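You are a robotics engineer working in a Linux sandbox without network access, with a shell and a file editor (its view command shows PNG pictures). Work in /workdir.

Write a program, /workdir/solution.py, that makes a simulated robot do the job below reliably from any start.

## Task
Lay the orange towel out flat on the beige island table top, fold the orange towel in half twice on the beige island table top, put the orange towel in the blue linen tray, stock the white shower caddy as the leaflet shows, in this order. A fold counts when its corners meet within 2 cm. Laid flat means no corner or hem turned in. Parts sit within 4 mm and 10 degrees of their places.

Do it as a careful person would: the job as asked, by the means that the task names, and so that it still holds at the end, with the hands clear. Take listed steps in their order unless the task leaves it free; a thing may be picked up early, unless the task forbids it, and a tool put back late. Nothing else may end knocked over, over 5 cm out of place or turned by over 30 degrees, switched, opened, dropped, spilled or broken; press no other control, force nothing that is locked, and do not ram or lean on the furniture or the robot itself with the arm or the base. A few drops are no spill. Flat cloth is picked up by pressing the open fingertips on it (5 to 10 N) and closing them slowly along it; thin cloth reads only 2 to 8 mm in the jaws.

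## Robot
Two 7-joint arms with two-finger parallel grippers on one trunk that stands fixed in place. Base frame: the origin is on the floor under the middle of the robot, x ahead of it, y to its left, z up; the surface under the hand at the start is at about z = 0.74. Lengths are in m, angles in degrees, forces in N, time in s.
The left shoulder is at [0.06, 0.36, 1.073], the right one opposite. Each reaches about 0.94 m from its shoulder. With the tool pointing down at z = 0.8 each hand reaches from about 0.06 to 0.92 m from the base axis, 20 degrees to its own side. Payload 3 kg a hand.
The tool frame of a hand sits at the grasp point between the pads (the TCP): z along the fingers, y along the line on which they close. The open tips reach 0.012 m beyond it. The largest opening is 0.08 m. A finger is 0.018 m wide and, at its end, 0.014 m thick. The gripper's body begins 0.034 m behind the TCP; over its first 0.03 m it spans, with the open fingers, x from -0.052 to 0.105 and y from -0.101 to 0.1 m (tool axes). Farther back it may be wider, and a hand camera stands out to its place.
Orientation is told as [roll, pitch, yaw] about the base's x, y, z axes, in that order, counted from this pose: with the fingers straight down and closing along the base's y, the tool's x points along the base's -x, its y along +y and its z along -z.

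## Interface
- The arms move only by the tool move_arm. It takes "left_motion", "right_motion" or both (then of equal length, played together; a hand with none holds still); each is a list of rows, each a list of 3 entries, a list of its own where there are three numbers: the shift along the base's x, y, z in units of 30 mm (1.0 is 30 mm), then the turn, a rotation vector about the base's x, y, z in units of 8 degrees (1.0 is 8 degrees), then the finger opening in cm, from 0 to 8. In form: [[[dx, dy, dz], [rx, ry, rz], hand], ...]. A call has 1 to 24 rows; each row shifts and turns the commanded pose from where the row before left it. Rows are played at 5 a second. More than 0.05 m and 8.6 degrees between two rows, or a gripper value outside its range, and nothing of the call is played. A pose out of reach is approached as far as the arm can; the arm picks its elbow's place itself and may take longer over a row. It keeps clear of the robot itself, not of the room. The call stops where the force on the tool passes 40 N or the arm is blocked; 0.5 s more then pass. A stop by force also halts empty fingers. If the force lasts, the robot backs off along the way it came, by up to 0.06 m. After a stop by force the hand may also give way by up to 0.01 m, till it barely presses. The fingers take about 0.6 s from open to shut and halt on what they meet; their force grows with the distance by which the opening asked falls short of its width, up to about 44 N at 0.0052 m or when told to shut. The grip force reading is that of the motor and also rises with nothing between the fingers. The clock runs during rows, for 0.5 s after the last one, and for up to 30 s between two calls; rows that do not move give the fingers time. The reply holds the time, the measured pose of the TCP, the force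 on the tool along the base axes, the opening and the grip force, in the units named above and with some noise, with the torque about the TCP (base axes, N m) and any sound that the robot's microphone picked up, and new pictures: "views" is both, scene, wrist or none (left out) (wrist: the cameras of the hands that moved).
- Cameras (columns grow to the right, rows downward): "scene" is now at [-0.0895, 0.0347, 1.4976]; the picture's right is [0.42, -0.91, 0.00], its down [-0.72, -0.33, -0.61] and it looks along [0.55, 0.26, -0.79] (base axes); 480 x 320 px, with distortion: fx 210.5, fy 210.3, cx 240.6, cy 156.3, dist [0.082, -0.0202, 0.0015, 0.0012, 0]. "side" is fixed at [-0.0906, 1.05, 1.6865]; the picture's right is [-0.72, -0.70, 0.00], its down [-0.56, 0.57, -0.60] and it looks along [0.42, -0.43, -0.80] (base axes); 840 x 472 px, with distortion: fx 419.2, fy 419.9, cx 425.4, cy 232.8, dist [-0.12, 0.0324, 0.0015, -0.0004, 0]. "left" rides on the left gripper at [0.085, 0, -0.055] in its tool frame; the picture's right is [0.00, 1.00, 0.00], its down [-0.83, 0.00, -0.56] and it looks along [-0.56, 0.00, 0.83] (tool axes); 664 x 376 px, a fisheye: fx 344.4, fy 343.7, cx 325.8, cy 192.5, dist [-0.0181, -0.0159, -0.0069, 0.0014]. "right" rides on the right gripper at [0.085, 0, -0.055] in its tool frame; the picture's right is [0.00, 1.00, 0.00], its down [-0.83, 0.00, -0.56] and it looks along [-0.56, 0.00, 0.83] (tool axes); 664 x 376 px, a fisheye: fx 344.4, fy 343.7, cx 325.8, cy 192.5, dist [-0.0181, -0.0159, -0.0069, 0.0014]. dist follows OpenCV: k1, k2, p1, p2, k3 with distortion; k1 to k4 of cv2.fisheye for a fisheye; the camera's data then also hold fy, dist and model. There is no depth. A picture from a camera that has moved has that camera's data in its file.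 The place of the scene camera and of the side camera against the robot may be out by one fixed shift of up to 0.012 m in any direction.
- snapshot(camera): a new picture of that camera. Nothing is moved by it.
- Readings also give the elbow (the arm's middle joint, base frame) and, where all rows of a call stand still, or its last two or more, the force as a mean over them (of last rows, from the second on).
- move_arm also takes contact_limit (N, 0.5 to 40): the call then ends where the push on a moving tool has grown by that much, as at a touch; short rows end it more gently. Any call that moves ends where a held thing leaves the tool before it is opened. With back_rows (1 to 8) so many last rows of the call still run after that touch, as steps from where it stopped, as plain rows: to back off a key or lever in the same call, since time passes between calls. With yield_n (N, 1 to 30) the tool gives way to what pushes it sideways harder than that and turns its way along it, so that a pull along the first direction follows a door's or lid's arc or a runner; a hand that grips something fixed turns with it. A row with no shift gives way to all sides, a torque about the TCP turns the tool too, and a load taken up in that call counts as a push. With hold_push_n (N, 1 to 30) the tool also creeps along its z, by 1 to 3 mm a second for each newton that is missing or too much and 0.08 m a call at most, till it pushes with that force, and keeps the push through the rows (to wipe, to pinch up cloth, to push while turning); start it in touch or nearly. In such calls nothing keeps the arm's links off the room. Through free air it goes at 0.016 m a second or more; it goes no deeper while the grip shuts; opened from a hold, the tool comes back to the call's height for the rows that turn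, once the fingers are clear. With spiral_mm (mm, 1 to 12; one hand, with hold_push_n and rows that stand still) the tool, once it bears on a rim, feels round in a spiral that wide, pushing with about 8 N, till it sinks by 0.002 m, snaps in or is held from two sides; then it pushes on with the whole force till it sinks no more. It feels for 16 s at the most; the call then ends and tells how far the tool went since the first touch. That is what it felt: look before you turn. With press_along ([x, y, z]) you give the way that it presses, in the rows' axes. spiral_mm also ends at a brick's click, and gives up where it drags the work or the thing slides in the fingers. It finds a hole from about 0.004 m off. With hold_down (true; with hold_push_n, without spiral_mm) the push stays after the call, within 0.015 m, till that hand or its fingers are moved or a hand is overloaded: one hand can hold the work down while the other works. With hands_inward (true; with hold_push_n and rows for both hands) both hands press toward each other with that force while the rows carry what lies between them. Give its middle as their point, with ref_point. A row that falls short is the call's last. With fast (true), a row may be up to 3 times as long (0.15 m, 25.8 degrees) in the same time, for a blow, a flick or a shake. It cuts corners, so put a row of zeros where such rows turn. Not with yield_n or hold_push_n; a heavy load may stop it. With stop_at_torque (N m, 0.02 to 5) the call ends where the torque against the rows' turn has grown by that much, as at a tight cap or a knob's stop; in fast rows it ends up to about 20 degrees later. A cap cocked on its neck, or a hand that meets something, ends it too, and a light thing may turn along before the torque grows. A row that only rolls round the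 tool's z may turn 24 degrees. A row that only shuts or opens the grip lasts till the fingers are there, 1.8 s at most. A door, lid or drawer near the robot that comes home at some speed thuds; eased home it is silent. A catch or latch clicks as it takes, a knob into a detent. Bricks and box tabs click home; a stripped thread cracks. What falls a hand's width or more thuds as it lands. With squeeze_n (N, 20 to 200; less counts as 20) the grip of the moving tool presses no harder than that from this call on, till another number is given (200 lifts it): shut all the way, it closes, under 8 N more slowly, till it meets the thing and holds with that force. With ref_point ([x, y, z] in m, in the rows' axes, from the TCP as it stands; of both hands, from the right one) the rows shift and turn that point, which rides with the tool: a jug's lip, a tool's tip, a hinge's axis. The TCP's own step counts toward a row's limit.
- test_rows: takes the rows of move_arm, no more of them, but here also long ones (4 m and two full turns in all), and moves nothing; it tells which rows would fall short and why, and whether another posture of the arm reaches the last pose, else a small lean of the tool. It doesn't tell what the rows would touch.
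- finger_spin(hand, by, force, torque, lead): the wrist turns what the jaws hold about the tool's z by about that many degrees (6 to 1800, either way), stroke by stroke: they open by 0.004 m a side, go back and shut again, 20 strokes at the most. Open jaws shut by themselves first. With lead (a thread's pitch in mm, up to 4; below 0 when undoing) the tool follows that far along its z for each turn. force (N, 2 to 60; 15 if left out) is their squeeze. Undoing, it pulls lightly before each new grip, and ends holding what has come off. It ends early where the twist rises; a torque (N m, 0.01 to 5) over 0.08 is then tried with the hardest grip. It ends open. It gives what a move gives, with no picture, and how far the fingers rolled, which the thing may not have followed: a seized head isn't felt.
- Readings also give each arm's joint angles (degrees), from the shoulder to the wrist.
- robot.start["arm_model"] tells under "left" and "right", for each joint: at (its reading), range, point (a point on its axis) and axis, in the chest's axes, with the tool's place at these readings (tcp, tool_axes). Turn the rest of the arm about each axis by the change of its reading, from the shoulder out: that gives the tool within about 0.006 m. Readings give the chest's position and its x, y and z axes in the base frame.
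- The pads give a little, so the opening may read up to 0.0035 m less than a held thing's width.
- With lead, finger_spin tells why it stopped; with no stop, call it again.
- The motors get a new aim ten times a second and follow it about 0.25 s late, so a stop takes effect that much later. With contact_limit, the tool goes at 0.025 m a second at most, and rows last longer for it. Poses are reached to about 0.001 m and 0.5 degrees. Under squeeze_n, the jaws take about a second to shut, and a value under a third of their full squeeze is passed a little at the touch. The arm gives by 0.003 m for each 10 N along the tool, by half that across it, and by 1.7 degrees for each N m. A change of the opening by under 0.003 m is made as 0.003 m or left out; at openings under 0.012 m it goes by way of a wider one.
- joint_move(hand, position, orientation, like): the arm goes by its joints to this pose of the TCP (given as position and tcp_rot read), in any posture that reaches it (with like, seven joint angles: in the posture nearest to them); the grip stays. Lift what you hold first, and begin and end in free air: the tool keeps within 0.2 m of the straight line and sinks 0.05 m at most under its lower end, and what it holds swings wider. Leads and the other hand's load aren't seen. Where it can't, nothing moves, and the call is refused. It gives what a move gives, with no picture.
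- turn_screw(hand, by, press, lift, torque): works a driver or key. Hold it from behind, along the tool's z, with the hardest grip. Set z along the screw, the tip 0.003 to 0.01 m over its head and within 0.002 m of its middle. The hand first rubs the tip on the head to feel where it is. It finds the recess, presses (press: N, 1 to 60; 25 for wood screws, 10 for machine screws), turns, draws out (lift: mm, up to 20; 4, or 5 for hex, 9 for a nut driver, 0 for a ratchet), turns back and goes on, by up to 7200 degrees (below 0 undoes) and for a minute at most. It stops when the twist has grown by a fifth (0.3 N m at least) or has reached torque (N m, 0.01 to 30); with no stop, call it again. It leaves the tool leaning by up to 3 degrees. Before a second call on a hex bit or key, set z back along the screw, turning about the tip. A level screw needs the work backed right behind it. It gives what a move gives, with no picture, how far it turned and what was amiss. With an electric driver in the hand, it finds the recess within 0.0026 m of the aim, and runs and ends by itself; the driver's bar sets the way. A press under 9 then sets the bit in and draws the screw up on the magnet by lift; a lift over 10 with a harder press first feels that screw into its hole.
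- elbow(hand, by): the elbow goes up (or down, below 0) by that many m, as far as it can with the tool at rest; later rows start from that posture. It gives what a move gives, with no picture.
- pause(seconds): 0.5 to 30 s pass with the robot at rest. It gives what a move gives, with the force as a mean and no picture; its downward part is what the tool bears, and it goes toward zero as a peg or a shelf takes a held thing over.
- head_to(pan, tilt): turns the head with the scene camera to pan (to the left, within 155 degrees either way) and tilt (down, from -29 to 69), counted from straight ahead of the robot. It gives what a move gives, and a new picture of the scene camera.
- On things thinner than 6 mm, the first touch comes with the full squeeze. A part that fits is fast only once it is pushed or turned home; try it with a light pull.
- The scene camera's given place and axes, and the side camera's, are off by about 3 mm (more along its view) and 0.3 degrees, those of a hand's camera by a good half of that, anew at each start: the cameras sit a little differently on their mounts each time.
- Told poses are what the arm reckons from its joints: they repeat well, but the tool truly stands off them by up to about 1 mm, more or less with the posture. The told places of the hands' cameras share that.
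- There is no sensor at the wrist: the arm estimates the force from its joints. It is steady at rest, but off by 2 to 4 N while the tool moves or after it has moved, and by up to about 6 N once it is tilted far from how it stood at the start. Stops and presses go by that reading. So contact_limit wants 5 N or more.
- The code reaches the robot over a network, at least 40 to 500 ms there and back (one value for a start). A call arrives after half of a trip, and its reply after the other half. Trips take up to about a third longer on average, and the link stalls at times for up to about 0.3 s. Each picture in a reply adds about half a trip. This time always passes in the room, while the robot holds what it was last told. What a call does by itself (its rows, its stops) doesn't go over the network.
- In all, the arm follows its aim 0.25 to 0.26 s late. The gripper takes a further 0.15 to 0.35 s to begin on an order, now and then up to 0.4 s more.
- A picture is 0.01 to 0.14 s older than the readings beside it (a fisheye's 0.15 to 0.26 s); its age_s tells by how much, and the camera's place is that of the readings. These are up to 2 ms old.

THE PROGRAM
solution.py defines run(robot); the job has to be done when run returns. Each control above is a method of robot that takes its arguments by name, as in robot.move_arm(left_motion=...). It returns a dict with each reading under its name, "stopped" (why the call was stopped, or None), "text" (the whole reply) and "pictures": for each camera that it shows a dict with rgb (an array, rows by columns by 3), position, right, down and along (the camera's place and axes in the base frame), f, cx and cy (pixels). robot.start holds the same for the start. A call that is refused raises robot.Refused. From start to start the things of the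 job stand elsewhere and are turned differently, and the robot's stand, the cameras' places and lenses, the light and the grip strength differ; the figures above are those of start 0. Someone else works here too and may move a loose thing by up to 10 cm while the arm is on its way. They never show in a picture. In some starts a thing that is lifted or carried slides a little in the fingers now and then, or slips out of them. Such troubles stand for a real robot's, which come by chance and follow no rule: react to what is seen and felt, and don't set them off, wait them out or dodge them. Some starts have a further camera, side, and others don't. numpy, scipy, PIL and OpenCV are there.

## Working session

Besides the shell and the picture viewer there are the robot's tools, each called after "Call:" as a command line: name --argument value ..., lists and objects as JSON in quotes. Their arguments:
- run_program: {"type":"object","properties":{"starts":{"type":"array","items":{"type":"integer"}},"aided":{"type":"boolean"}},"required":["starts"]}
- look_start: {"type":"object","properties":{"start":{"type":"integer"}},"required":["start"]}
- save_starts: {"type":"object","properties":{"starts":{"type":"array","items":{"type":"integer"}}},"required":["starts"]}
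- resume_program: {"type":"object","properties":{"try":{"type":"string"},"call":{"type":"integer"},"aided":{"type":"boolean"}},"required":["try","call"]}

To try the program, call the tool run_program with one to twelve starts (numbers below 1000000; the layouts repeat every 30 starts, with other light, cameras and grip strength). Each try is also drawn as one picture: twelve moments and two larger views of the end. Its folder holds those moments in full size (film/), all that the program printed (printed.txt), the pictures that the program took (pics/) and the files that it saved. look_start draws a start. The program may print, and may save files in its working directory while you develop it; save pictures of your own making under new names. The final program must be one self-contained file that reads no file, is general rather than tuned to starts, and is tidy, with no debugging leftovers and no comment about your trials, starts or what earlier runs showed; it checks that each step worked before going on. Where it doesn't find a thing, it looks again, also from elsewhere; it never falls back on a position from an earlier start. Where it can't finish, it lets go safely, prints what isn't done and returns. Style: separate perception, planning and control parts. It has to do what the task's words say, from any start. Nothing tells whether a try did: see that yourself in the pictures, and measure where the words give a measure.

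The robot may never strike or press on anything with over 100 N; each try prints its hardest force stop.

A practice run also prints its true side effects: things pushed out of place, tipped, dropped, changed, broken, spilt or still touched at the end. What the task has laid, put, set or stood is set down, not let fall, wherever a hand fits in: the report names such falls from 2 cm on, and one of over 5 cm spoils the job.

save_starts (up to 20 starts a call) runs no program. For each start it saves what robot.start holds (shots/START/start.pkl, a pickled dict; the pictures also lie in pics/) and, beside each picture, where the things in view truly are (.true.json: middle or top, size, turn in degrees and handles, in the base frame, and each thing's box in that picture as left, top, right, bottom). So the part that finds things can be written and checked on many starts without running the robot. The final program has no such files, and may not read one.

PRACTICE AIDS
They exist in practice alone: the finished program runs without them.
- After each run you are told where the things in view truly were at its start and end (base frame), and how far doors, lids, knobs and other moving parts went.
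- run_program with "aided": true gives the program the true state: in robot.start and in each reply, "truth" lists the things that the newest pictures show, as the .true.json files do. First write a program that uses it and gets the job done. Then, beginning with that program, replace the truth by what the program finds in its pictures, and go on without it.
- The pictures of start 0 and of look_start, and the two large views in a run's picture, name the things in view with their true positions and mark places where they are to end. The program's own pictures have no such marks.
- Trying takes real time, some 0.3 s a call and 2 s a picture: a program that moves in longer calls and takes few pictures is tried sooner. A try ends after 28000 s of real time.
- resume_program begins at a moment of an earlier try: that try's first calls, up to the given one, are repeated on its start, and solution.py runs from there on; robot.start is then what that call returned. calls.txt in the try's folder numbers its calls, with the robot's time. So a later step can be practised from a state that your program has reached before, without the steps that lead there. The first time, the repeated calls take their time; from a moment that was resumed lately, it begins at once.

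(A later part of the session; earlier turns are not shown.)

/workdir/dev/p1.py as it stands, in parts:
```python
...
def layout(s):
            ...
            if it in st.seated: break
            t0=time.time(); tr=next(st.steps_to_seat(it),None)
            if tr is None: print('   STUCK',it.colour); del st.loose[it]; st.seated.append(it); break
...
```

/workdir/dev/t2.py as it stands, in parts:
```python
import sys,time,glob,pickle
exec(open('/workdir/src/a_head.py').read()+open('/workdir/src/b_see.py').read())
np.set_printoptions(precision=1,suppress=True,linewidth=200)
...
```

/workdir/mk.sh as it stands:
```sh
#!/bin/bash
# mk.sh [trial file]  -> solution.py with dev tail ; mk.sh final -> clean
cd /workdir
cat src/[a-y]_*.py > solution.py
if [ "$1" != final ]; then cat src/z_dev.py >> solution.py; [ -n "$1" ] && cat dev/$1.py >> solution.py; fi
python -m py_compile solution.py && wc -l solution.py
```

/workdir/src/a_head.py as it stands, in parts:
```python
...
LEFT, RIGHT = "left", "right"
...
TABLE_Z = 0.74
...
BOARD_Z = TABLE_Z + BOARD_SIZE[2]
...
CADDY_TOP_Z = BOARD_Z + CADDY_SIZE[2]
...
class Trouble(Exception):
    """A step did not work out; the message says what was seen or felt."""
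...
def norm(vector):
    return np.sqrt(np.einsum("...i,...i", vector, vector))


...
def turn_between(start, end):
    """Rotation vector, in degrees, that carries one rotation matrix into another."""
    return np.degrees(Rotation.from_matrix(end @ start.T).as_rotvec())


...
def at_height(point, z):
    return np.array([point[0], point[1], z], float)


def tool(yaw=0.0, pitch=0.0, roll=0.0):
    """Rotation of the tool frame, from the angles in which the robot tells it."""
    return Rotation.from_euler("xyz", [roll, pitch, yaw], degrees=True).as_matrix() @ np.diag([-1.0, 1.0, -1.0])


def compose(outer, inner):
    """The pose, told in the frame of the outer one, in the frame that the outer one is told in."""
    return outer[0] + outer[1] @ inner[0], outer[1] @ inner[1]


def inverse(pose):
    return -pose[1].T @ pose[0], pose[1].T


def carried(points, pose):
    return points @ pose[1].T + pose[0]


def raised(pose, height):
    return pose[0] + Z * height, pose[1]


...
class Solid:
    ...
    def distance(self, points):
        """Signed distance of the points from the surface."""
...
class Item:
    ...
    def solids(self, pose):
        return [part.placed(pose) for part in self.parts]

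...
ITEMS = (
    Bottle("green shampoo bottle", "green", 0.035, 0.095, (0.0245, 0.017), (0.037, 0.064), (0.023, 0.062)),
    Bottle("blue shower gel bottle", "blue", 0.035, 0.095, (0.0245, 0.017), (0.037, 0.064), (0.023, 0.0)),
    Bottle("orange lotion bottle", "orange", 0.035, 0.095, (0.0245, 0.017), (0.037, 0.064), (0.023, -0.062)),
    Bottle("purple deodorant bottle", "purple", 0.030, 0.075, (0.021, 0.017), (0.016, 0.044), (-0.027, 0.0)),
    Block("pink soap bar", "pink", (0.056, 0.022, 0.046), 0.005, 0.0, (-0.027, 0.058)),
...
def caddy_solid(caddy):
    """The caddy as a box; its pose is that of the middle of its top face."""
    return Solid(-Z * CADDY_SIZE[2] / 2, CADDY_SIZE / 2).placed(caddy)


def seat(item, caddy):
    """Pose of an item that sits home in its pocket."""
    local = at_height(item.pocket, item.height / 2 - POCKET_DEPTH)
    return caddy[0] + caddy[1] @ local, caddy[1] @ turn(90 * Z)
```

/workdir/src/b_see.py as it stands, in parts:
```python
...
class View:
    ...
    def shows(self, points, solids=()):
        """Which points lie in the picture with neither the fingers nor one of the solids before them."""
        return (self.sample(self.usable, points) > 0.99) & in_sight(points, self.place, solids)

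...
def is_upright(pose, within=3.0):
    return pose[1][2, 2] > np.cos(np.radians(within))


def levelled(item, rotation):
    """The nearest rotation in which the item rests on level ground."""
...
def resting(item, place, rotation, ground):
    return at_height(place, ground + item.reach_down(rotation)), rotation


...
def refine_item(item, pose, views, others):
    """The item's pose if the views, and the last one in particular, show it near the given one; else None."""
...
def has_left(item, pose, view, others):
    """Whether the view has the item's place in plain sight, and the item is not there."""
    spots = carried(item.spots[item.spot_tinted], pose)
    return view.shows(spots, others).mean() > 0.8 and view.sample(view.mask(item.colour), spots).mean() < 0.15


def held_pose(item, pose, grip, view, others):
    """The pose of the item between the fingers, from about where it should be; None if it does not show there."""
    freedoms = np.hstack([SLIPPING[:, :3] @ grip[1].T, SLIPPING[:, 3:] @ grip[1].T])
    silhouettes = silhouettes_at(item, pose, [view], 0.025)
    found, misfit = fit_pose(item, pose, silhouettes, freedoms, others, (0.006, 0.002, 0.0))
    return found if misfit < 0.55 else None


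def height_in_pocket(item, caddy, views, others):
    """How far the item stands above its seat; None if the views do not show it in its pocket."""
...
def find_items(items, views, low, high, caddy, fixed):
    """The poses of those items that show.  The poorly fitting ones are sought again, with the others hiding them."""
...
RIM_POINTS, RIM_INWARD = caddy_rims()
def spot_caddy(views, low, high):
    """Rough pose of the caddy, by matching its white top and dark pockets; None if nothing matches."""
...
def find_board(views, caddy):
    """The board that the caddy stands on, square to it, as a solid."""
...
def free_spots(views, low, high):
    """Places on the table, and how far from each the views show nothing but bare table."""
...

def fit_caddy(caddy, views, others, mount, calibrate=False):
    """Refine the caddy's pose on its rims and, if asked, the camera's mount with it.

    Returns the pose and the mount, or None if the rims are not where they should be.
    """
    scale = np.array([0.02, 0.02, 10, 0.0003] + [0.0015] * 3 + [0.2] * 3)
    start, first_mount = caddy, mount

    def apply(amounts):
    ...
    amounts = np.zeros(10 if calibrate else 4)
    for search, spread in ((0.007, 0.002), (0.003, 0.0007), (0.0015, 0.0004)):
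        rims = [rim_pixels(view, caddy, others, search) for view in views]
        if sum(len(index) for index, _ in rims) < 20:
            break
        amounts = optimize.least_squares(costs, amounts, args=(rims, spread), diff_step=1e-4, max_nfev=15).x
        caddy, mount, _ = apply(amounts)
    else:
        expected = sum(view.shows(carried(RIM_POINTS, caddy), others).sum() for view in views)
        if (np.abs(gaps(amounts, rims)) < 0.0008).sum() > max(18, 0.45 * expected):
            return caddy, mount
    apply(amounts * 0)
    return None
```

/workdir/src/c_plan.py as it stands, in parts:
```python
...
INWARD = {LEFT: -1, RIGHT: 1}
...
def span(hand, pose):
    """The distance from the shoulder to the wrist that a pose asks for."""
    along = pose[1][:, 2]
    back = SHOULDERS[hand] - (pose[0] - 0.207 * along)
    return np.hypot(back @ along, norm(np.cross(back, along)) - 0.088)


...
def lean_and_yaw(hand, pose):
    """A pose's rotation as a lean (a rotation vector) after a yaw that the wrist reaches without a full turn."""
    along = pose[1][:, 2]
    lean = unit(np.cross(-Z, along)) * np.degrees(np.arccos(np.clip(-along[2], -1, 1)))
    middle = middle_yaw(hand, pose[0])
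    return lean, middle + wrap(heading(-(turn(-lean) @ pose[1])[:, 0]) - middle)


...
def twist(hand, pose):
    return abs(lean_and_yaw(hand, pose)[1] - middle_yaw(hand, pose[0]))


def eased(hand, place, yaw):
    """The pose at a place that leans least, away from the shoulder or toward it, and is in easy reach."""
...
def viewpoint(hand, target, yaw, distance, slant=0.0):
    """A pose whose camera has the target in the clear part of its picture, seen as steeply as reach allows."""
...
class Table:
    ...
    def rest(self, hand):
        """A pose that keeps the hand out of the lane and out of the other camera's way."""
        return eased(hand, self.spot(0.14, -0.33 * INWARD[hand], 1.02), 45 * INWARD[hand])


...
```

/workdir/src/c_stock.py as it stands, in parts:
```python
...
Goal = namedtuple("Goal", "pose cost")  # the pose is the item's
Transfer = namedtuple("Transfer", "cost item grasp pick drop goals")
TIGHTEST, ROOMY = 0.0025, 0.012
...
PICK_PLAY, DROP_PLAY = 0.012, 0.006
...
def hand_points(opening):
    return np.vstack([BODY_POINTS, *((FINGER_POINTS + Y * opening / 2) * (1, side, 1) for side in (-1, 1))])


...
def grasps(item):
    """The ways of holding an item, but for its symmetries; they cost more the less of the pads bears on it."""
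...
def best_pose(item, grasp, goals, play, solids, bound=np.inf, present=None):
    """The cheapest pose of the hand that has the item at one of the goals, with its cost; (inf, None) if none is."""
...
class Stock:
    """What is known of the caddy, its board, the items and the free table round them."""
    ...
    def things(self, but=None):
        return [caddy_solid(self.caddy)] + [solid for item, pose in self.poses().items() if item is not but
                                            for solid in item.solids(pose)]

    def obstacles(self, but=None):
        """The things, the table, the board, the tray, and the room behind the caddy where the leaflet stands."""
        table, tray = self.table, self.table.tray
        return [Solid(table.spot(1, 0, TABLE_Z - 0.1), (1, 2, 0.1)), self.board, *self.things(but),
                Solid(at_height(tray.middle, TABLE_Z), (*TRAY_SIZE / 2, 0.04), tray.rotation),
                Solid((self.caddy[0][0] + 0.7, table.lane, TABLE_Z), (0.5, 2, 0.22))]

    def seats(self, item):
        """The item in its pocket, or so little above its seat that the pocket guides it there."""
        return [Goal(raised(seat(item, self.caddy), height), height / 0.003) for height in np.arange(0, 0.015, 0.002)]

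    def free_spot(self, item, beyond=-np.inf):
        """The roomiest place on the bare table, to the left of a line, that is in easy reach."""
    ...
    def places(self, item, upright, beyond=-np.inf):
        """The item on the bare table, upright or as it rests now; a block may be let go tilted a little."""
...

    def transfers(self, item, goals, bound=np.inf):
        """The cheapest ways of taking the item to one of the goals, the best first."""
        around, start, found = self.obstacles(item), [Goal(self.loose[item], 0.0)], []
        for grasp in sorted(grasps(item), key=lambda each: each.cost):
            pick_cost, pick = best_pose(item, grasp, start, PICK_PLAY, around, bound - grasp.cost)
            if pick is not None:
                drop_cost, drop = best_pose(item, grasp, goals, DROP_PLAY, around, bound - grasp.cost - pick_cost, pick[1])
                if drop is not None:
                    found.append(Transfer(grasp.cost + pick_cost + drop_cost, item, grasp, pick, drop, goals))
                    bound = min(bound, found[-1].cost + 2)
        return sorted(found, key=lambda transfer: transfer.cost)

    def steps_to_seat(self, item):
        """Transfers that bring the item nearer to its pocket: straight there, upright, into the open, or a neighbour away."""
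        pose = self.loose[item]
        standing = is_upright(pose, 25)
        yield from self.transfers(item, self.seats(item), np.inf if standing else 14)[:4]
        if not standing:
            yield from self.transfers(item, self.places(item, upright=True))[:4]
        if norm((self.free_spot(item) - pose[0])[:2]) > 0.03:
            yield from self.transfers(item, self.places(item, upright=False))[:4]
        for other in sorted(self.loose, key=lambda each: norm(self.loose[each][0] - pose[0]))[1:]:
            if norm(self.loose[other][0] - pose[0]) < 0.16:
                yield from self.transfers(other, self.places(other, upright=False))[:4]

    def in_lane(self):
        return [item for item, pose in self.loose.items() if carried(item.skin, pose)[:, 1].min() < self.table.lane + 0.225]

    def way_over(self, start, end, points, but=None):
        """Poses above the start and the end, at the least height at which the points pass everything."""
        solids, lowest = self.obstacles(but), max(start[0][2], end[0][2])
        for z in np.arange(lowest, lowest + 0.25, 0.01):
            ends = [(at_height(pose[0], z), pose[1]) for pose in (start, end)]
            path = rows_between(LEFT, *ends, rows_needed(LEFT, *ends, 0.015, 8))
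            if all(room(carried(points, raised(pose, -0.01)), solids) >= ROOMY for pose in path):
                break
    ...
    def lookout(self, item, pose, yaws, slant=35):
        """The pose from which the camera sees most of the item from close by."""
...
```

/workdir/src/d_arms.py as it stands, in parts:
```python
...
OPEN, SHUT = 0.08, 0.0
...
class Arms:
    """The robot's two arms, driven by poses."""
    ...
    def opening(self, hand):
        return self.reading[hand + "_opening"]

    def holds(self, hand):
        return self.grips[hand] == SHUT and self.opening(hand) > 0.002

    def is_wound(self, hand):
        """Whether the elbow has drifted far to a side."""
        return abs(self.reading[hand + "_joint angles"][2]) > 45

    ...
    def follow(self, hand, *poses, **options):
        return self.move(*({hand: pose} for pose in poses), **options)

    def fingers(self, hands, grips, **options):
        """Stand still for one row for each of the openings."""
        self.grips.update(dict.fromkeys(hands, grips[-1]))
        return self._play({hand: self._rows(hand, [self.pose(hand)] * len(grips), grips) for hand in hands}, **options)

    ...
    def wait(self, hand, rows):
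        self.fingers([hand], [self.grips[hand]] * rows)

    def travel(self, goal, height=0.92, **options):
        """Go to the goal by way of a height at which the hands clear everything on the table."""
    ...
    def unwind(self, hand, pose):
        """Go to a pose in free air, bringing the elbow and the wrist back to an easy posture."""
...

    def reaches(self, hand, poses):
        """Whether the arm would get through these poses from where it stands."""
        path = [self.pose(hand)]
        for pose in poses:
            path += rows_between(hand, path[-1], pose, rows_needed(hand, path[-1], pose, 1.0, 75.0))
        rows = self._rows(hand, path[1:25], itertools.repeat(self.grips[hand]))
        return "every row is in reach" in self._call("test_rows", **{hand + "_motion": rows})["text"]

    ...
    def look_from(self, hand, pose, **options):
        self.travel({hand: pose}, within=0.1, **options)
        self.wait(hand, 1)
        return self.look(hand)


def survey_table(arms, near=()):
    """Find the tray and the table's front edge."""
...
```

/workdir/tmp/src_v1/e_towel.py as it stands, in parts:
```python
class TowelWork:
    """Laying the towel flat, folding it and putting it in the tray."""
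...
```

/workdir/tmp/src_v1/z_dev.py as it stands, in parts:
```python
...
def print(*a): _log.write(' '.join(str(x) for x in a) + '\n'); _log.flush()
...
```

```bash
cd /workdir && python - <<'E'
def sub(f,a,b,n=1):
    s=open(f).read(); assert s.count(a)>=1,(f,a); open(f,'w').write(s.replace(a,b) if n==0 else s.replace(a,b,n))
C='src/c_stock.py'
sub(C,"def transfers(self, item, goals, bound=np.inf):","def transfers(self, item, goals, bound=np.inf, among=None):")
sub(C,"for grasp in sorted(grasps(item), key=lambda each: each.cost):","for grasp in among or sorted(grasps(item), key=lambda each: each.cost):")
sub(C,'''Transfer = namedtuple("Transfer", "cost item grasp pick drop goals")''','''Transfer = namedtuple("Transfer", "cost item grasp pick drop goals")''')
s=open(C).read(); i=s.index("    def steps_to_seat"); j=s.index("    def in_lane")
s=s[:i]+'''    def steps_to_seat(self, item):
        """Lists of transfers that help the item to its pocket: straight there, upright, into the open, or a neighbour away."""
        pose = self.loose[item]
        standing = is_upright(pose, 25)
        yield self.transfers(item, self.seats(item), np.inf if standing else 15)
        if not standing:
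            yield self.transfers(item, self.places(item, upright=True))
        if norm((self.free_spot(item) - pose[0])[:2]) > 0.03:
            yield self.transfers(item, self.places(item, upright=False))
        yield from self.steps_to_clear(item)

    def steps_out_of_lane(self, item):
        beyond = self.table.lane + 0.3
        yield self.transfers(item, self.places(item, False, beyond))
        yield from self.steps_to_clear(item, beyond)

    def steps_to_clear(self, item, beyond=-np.inf):
        distances = {other: norm(pose[0] - self.loose[item][0]) for other, pose in self.loose.items() if other is not item}
        for other in sorted(distances, key=distances.get):
            if distances[other] < 0.16:
                yield self.transfers(other, self.places(other, False, beyond))

'''+s[j:]
open(C,'w').write(s)
sub('dev/p1.py',"tr=next(st.steps_to_seat(it),None)","tr=next((l[0] for l in st.steps_to_seat(it) if l),None)")
sub('src/b_see.py','''def fit_caddy(caddy,''','''def rims_in_sight(view, caddy, others):
    return view.shows(carried(RIM_POINTS + RIM_INWARD * 0.002, caddy), others).sum()


def fit_caddy(caddy,''')
sub('src/b_see.py',"expected = sum(view.shows(carried(RIM_POINTS, caddy), others).sum() for view in views)","expected = sum(rims_in_sight(view, caddy, others) for view in views)")
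E
cat > src/f_caddy.py <<'E'
class CaddyWork:
    """Stocking the caddy, and before that clearing the towel's lane of its items."""

    # Where the camera looks to survey the table: how far ahead, how far aside, and at which yaw.
    SURVEY = ((0.2, 0.1, -90), (0.17, 0.33, -65), (0.13, 0.27, -10), (0.13, 0.52, 5), (0.17, 0.45, 65), (0.13, 0.42, 125))

    def __init__(self, arms, table):
        self.arms, self.table = arms, table
        self.stock, self.surveys, self.is_calibrated = None, 0, False

    def clear_lane(self):
        """Move the items that lie in the towel's way to the far side of the board."""
        def step():
            in_lane = self.stock.in_lane()
            if in_lane:
                self.transfer(self.stock.steps_out_of_lane(in_lane[0]))
            return not in_lane

        self.repeat(step, 8, "the towel's lane could not be cleared")

    def do(self):
        """Seat the items in the leaflet's order, and check them all at the end."""
        def step():
            item = next((each for each in ITEMS if each not in self.stock.seated), None)
            if item is None:
                return self.check_all()
            if item not in self.stock.loose:
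                raise Trouble(f"the {item.name} is not to be seen")
            self.transfer(self.stock.steps_to_seat(item))
            return False

        self.repeat(step, 26, "the caddy is not fully stocked")

    def repeat(self, step, times, failure):
        """Take steps till one tells that the work is done; after a trouble, look at everything anew."""
        known = False
        for _ in range(times):
            try:
                if not known:
                    self.survey()
                    known = True
                if step():
                    return
            except Trouble as trouble:
                print(f"Looking at the items anew: {trouble}")
                self.let_go()
                known = False
        raise Trouble(failure)

    # ---- Looking -------------------------------------------------------------------------------------

    def look(self):
        self.arms.wait(LEFT, 1)
        return self.arms.look(LEFT)

    def survey(self):
        """Find the caddy, its board, the free table and the items, each time from other sides."""
        arms, spot, seated = self.arms, self.table.spot, self.stock.seated if self.stock else []
        arms.travel({RIGHT: self.table.rest(RIGHT)}, grip=OPEN, within=0.1)
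        swing, self.surveys = (0, 15, -15)[self.surveys % 3], self.surveys + 1
        poses = [viewpoint(LEFT, spot(ahead, aside, BOARD_Z + 0.02), yaw + swing, 0.31, 30) for ahead, aside, yaw in self.SURVEY]
        if arms.is_wound(LEFT):
            arms.unwind(LEFT, poses[0])
        views = [arms.look_from(LEFT, pose, grip=OPEN) for pose in poses]
        low, high = spot(-0.03, -0.15, 0), spot(0.5, 0.8, 0)
        caddy = self.locate_caddy(views, spot_caddy(views, low, high), seated)
        self.stock = stock = Stock(self.table, caddy, find_board(views, caddy), free_spots(views, low, high))
        for item in seated:
            if (height_in_pocket(item, caddy, views, [caddy_solid(caddy)]) or 0.0) < 0.004:
                stock.seated.append(item)
        stock.loose = find_items([item for item in ITEMS if item not in stock.seated], views, low, high, caddy, stock.things())
        for item, pose in list(stock.loose.items()):
            if norm(pose[0] - seat(item, caddy)[0]) < 0.004 and is_upright(pose, 8):
                self.mark_seated(item)

    def locate_caddy(self, views, caddy, seated):
        """The caddy's exact pose.  The first time, close views of it also tell how the camera sits on its mount."""
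        arms = self.arms
        if caddy is None:
            raise Trouble("the caddy is not to be seen")
        yaws = (70,) if self.is_calibrated else (70, 0, -60)
        views += [arms.look_from(LEFT, viewpoint(LEFT, caddy[0], yaw, 0.19, 20), height=0.89) for yaw in yaws]
        hiding = [solid for item in seated for solid in item.solids(seat(item, caddy))]
        fit = fit_caddy(caddy, views, hiding, arms.mounts[LEFT], calibrate=not self.is_calibrated)
        if fit is None:
            raise Trouble("the caddy's pockets do not show")
        caddy, arms.mounts[LEFT] = fit
        self.is_calibrated = True
        return caddy

    def check_scene(self, view, item):
        """Make sure that the other things in the view still stand where they stood."""
        for other, pose in self.stock.loose.items():
            if other is not item and has_left(other, pose, view, self.stock.things(other)):
                raise Trouble(f"the {other.name} is no longer where it was")

    def check_caddy(self, view, hiding):
        stock = self.stock
        fit = fit_caddy(stock.caddy, [view], hiding, self.arms.mounts[LEFT])
        if fit:
            stock.caddy = fit[0]
        elif rims_in_sight(view, stock.caddy, hiding) > 45:
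            raise Trouble("the caddy is no longer where it was")

    def mark_seated(self, item):
        self.stock.loose.pop(item, None)
        self.stock.seated.append(item)

    def check_all(self):
        """Whether every item is seen to sit home; the others count as loose again."""
        stock = self.stock
        views = [self.arms.look_from(LEFT, viewpoint(LEFT, stock.caddy[0] + Z * 0.02, yaw, 0.21, 45), height=0.89, grip=OPEN)
                 for yaw in (-35, 35)]
        heights = {item: height_in_pocket(item, stock.caddy, views, stock.things(item)) for item in ITEMS}
        stock.seated = [item for item, height in heights.items() if height is not None and height < 0.003]
        if len(stock.seated) < len(ITEMS):
            raise Trouble("not every item sits home")
        return True

    # ---- Handling ------------------------------------------------------------------------------------

    def go_over(self, pose, points, but=None, **options):
        """Go to a pose by the lowest clear way; the points are those of the hand and its load."""
        self.arms.follow(LEFT, *self.stock.way_over(self.arms.pose(LEFT), pose, points, but), pose, within=0.01, **options)

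    def is_above(self, pose):
        place, rotation = self.arms.pose(LEFT)
        return norm((place - pose[0])[:2]) < 0.006 and norm(turn_between(rotation, pose[1])) < 5

    def in_reach(self, transfers):
        """The first of the transfers that the arm would get through."""
        for transfer in transfers[:5]:
            stops = [raised(pose, height) for pose in (transfer.pick, transfer.drop) for height in (0.08, 0, 0.08)]
            if self.arms.reaches(LEFT, stops):
                return transfer
        return None

    def transfer(self, steps):
        """Carry out the first of the planned steps that is in reach."""
        if self.arms.is_wound(LEFT):
            self.arms.unwind(LEFT, eased(LEFT, self.table.spot(0.2, 0.35, 0.97), 0))
        for transfers in steps:
            transfer = self.in_reach(transfers)
            if transfer:
                transfer = self.approach(transfer, [each.grasp for each in transfers[:40]])
                self.pick(transfer)
                return self.set_down(transfer)
        raise Trouble("the hand has no room to take the item")

    def approach(self, transfer, shortlist):
        """Measure the item from the side and from above the grasp; returns the transfer for where it truly is."""
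        arms, stock, item = self.arms, self.stock, transfer.item
        yaw = lean_and_yaw(LEFT, transfer.pick)[1]
        self.go_over(stock.lookout(item, stock.loose[item], yaw + np.array((-90, -60, 60, 90))), hand_points(OPEN), grip=OPEN)
        views = [self.look()]
        for _ in range(3):
            top = carried(item.skin, stock.loose[item])[:, 2].max()
            self.go_over(raised(transfer.pick, top + 0.04 - transfer.pick[0][2]), hand_points(OPEN), grip=transfer.grasp.width + PICK_PLAY)
            views.append(self.look())
            self.check_scene(views[-1], item)
            pose = refine_item(item, stock.loose[item], views, stock.things(item))
            if pose is None:
                raise Trouble(f"the {item.name} is not where it was")
            stock.loose[item] = pose
            same = stock.transfers(item, transfer.goals, transfer.cost + 3, [transfer.grasp], transfer.pick[1])
            transfer = same[0] if same else self.in_reach(stock.transfers(item, transfer.goals, among=shortlist))
            if transfer is None:
                break
            if self.is_above(transfer.pick) and arms.grips[LEFT] == transfer.grasp.width + PICK_PLAY:
                return transfer
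        raise Trouble(f"the hand has no room to take the {item.name}")

    def pick(self, transfer):
        arms, item, pose = self.arms, transfer.item, transfer.pick
        self.way_back = pose
        arms.follow(LEFT, (at_height(pose[0], arms.place(LEFT)[2] - 0.008), pose[1]))
        if arms.follow(LEFT, pose, step=0.005, contact_limit=7) and arms.place(LEFT)[2] > pose[0][2] + 0.002:
            raise Trouble(f"the hand touched something on its way to the {item.name}")
        arms.fingers([LEFT], [SHUT] * 2)
        if abs(arms.opening(LEFT) + 0.001 - transfer.grasp.width) > 0.004:
            arms.fingers([LEFT], [transfer.grasp.width + PICK_PLAY] * 2)
            raise Trouble(f"the fingers did not close on the {item.name}")

    def set_down(self, transfer):
        """Carry the item over its goal, see how it sits in the fingers, lower it and let go."""
        arms, stock, (_, item, grasp, _, pose, goals) = self.arms, self.stock, transfer
        to_seat = caddy_solid(stock.caddy).distance(at_height(goals[0].pose[0], CADDY_TOP_Z)) < 0.01
        del stock.loose[item]
        for _ in range(4):
            load = carried(item.skin, inverse(grasp.pose))
            hover = raised(pose, (CADDY_TOP_Z if to_seat else TABLE_Z) + 0.02 - carried(load, pose)[:, 2].min())
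            self.go_over(hover, np.vstack([hand_points(grasp.width), load]), step=0.035)
            view = self.look()
            held = held_pose(item, compose(arms.pose(LEFT), inverse(grasp.pose)), arms.pose(LEFT), view, [])
            if held is None:
                raise Trouble(f"the {item.name} has shifted in the fingers")
            grasp = grasp._replace(pose=compose(inverse(held), arms.pose(LEFT)))
            if to_seat:
                self.check_caddy(view, stock.things()[1:] + item.solids(held))
                goals = stock.seats(item)
            self.check_scene(view, item)
            pose = best_pose(item, grasp, goals, DROP_PLAY, stock.obstacles(), present=arms.pose(LEFT)[1])[1]
            if pose is None:
                raise Trouble(f"the {item.name} sits too badly in the fingers")
            if self.is_above(pose):
                return self.insert(item, grasp, pose) if to_seat else self.stand(item, grasp, pose)
        raise Trouble(f"the {item.name} keeps shifting in the fingers")

    def stand(self, item, grasp, pose):
        arms = self.arms
        arms.follow(LEFT, raised(pose, 0.008), raised(pose, 0.005), raised(pose, 0.002), pose, raised(pose, -0.001),
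                    step=0.005, contact_limit=7)
        place, rotation = compose(arms.pose(LEFT), inverse(grasp.pose))
        self.stock.loose[item] = resting(item, place, levelled(item, rotation), TABLE_Z)
        self.release(grasp.width + PICK_PLAY)

    def insert(self, item, grasp, pose):
        """Lower the item into its pocket; if it lands on the rim, feel round for the way in."""
        arms, stock = self.arms, self.stock
        depth = CADDY_TOP_Z - carried(item.skin, compose(pose, inverse(grasp.pose)))[:, 2].min()
        arms.follow(LEFT, raised(pose, depth + 0.008))
        arms.follow(LEFT, *(raised(pose, depth + height) for height in (0.004, 0.002, 0, -0.002, -0.004)), pose,
                    step=0.005, contact_limit=7)
        if arms.place(LEFT)[2] > pose[0][2] + 0.004:
            arms.fingers([LEFT], [SHUT] * 3, hold_push_n=8, spiral_mm=3, press_along=[0, 0, -1])
        if arms.place(LEFT)[2] > pose[0][2] + depth - 0.008:
            raise Trouble(f"the {item.name} does not go into its pocket")
        self.release(grasp.width + DROP_PLAY)
        for _ in range(2):
            height = height_in_pocket(item, stock.caddy, [self.look()], stock.things())
            if height is None or height < 0.003:
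                break
            arms.fingers([LEFT], [SHUT] * 2)
            arms.follow(LEFT, pose, step=0.005, contact_limit=10)
            arms.follow(LEFT, raised(pose, 0.06))
        self.mark_seated(item)

    def release(self, opening):
        self.arms.fingers([LEFT], [opening] * 2)
        self.arms.follow(LEFT, raised(self.arms.pose(LEFT), 0.06), step=0.02)

    def let_go(self):
        """Set down on the bare table whatever the hand holds, the way it rested before, and lift the hand."""
        arms = self.arms
        try:
            if arms.holds(LEFT):
                pose = at_height(self.stock.free_spot(None), TABLE_Z + 0.015), self.way_back[1]
                arms.travel({LEFT: raised(pose, self.way_back[0][2] + 0.03 - pose[0][2])}, height=0.98)
                arms.follow(LEFT, pose, step=0.004, contact_limit=6)
                self.release(min(OPEN, arms.opening(LEFT) + 0.02))
        except Trouble as trouble:
            print(f"While setting an item down: {trouble}")
        arms.follow(LEFT, raised(arms.pose(LEFT), max(0.0, 0.92 - arms.place(LEFT)[2])), within=0.1)


E
cat > src/g_run.py <<'E'
# ======================================================================================================
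# The job
# ======================================================================================================

def run(robot):
    """Do the job; print whatever part of it is left undone."""
    arms = Arms(robot)
    try:
        table = survey_table(arms)
    except Trouble as trouble:
        print(f"Nothing is done: {trouble}")
        return
    towel, caddy = TowelWork(arms, table), CaddyWork(arms, table)
    for step in (caddy.clear_lane, towel.do, caddy.do):
        try:
            step()
        except Trouble as trouble:
            print(f"Not done: {trouble}")
    arms.withdraw({hand: table.rest(hand) for hand in INWARD})
E
python - <<'E'
def sub(f,a,b,n=1):
    s=open(f).read(); assert s.count(a)>=1,(f,a); open(f,'w').write(s.replace(a,b) if n==0 else s.replace(a,b,n))
C='src/c_stock.py'
sub(C,"def transfers(self, item, goals, bound=np.inf, among=None):","def transfers(self, item, goals, bound=np.inf, among=None, present=None):")
sub(C,"PICK_PLAY, around, bound - grasp.cost)","PICK_PLAY, around, bound - grasp.cost, present)")
sub('src/f_caddy.py',"self.stock, self.surveys, self.is_calibrated = None, 0, False","self.stock, self.way_back, self.surveys, self.is_calibrated = None, None, 0, False")
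sub('src/d_arms.py','''    def reaches(self''','''    def withdraw(self, poses):
        """Open the hands and take them clear of everything, as far as they will go."""
        for hand, pose in poses.items():
            try:
                self.fingers([hand], [OPEN] * 2)
                self.travel({hand: pose}, within=0.1)
            except Trouble as trouble:
                print(f"The {hand} hand did not get to its rest: {trouble}")

    def reaches(self''')
E
cat > dev/y1.py <<'E'
TROUBLES=[0]
_lg = CaddyWork.let_go
def lg(self):
    _lg(self); TROUBLES[0]+=1
    if TROUBLES[0]>=3 or SPY[0].last['time']>330: raise RuntimeError('enough')
CaddyWork.let_go = lg
def trial(robot):
    arms = Arms(robot); table = survey_table(arms); print(brief(table))
    c = CaddyWork(arms, table); c.clear_lane()
    sv = c.survey; first=[1]
    c.survey = lambda: first.pop() if first else sv()
    c.do(); arms.withdraw({hand: table.rest(hand) for hand in INWARD})
E
cat >> src/z_dev.py <<'E'
def tru(item, pose):
    t = SPY[0].truth.get(item.name)
    return f' vs true {((pose[0]-t["centre"])*1e3).round(1)} t{t["tilt"]} y{t["yaw"]}' if t and pose is not None else ''
def spyfn(name, say):
    f = globals()[name]
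    def w(*a, **k):
        t0 = time.process_time(); r = f(*a, **k); print(f'= {name}', say(r, *a, **k), f'cpu={time.process_time()-t0:.1f}'); return r
    globals()[name] = w
spyfn('refine_item', lambda r, it, *a: f'{it.colour} {brief(r)}{tru(it, r)}')
spyfn('held_pose', lambda r, it, p, g, *a: f'{it.colour} {brief(r)}{tru(it, r)}' + (f' shift {(g[1].T@(r[0]-p[0])*1e3).round(1)} turn {(g[1].T@turn_between(p[1], r[1])).round(1)}' if r else ''))
spyfn('height_in_pocket', lambda r, it, c, *a: f'{it.colour} {brief(r)}{tru(it, seat(it, c))}')
spyfn('fit_caddy', lambda r, c, *a, **k: (f'{brief(r[0])} moved {((r[0][0]-c[0])*1e3).round(1)} true {SPY[0].truth.get("white shower caddy", {}).get("centre")}' if r else 'None'))
spyfn('find_items', lambda r, *a: ''.join(f'\n=    {i.colour} {brief(p)}{tru(i, p)}' for i, p in r.items()))
_brief = brief
def brief(v):
    if isinstance(v, Transfer): return f'T({v.item.colour} c={v.cost:.1f} {brief(v.grasp)} pick={ang(v.pick)} drop={ang(v.drop)})'
    if isinstance(v, Grasp): return f'G({(v.pose[0]*1e3).round(1)} w={v.width*1e3:.0f})'
    if isinstance(v, list) and v and isinstance(v[0], (Transfer, Grasp, Solid, View)): return f'[{len(v)}]'
    if isinstance(v, np.ndarray) and v.size > 9: return 'pts'
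    return _brief(v)
def ang(p): return f'{p[0].round(4).tolist()}{np.round(Rotation.from_matrix(p[1]@tool()).as_euler("xyz", degrees=True)).astype(int).tolist()}'
E
./mk.sh y1 && cd dev && python - <<'E'
from p1 import *
for s in (0,7,10):
    st=layout(s); sp=st.table.spot
    for a,b,y in ((0.2, 0.1, -90), (0.17, 0.33, -65), (0.13, 0.27, -10), (0.13, 0.52, 5), (0.17, 0.45, 65), (0.13, 0.42, 125)):
      for sw in (-15,15):
        p=viewpoint(LEFT,sp(a,b,0.77),y+sw,0.31,30); print(s,p[0],ang(p),f'{span(LEFT,p):.2f} {twist(LEFT,p):.0f}',end=' | ')
      print()
    print([ (viewpoint(LEFT,st.caddy[0],y,0.19,20)[0]) for y in (70,0,-60)], viewpoint(LEFT,st.caddy[0]+Z*0.02,35,0.21,45)[0])
E
```

```text
2058 solution.py
0 [0.499 0.465 0.994] [0, -7, -105] 0.40 73 | 0 [0.465 0.465 0.994] [0, -7, -75] 0.35 44 | 
0 [0.441 0.696 0.994] [0, -7, -80] 0.45 76 | 0 [0.411 0.682 0.994] [0, -7, -50] 0.41 48 | 
0 [0.354 0.6   0.994] [0, -7, -25] 0.31 19 | 0 [0.348 0.567 0.994] [0, -7, 5] 0.27 14 | 
0 [0.349 0.834 0.994] [0, -7, -10] 0.47 24 | 0 [0.352 0.801 0.994] [0, -7, 20] 0.44 8 | 
0 [0.411 0.704 0.994] [0, -7, 50] 0.40 51 | 0 [0.441 0.69  0.994] [0, -7, 80] 0.41 84 | 
0 [0.434 0.663 0.994] [0, -7, 110] 0.40 116 | 0 [0.461 0.682 0.994] [0, -7, 140] 0.45 146 | 
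[array([0.567, 0.716, 0.903]), array([0.578, 0.7  , 0.903]), array([0.57 , 0.685, 0.903])] [0.521 0.672 0.933]
7 [0.649 0.115 0.994] [0, -7, -105] 0.56 37 | 7 [0.615 0.115 0.994] [0, -7, -75] 0.52 6 | 
7 [0.591 0.346 0.994] [0, -7, -80] 0.46 33 | 7 [0.561 0.332 0.994] [0, -7, -50] 0.41 2 | 
7 [0.504 0.25  0.994] [0, -7, -25] 0.36 34 | 7 [0.498 0.217 0.994] [0, -7, 5] 0.37 68 | 
7 [0.499 0.484 0.994] [0, -7, -10] 0.37 19 | 7 [0.502 0.451 0.994] [0, -7, 20] 0.36 53 | 
7 [0.561 0.354 0.994] [0, -7, 50] 0.42 96 | 7 [0.591 0.34  0.994] [0, -7, 80] 0.46 127 | 
7 [0.584 0.313 0.994] [0, -7, 110] 0.47 160 | 7 [0.611 0.332 0.994] [0, -7, 140] 0.50 172 | 
[array([0.717, 0.366, 0.903]), array([0.728, 0.35 , 0.903]), array([0.72 , 0.335, 0.903])] [0.671 0.322 0.933]
10 [0.599 0.415 0.994] [0, -7, -105] 0.48 66 | 10 [0.565 0.415 0.994] [0, -7, -75] 0.44 36 | 
10 [0.541 0.646 0.994] [0, -7, -80] 0.50 66 | 10 [0.511 0.632 0.994] [0, -7, -50] 0.45 36 | 
10 [0.454 0.55  0.994] [0, -7, -25] 0.36 6 | 10 [0.448 0.517 0.994] [0, -7, 5] 0.33 28 | 
10 [0.449 0.784 0.994] [0, -7, -10] 0.49 12 | 10 [0.452 0.751 0.994] [0, -7, 20] 0.46 20 | 
10 [0.511 0.654 0.994] [0, -7, 50] 0.44 62 | 10 [0.541 0.64  0.994] [0, -7, 80] 0.47 95 | 
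10 [0.534 0.613 0.994] [0, -7, 110] 0.46 127 | 10 [0.561 0.632 0.994] [0, -7, 140] 0.51 157 | 
[array([0.667, 0.666, 0.903]), array([0.678, 0.65 , 0.903]), array([0.67 , 0.635, 0.903])] [0.621 0.622 0.933]
```

```bash
cd /workdir && python - <<'E'
s=open('src/f_caddy.py').read()
s=s.replace("((0.2, 0.1, -90), (0.17, 0.33, -65), (0.13, 0.27, -10), (0.13, 0.52, 5), (0.17, 0.45, 65), (0.13, 0.42, 125))","((0.2, 0.1, -90), (0.13, 0.45, -125), (0.17, 0.33, -65), (0.13, 0.27, -10), (0.13, 0.52, 5), (0.17, 0.45, 65))")
open('src/f_caddy.py','w').write(s)
E
./mk.sh y1; python -m pyflakes solution.py 2>&1 | head; cat > dev/undef.py <<'E'
import symtable,builtins,sys
src=open('/workdir/solution.py').read(); t=symtable.symtable(src,'s','exec'); top={s.get_name() for s in t.get_symbols() if s.is_assigned() or s.is_imported() or s.is_namespace()}; used=set()
def walk(x):
    for s in x.get_symbols():
        if s.is_global() and s.is_referenced():
            used.add(s.get_name())
            if s.get_name() not in top and not hasattr(builtins,s.get_name()): print('UNDEF',x.get_name(),s.get_name())
    for c in x.get_children(): walk(c)
walk(t); print('unused',sorted(top-used))
E
python dev/undef.py
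```

```text
2058 solution.py
python3.13: No module named pyflakes
unused ['START', 'TRAY_FLOOR_Z', 'rect', 'run', 'trial']
```

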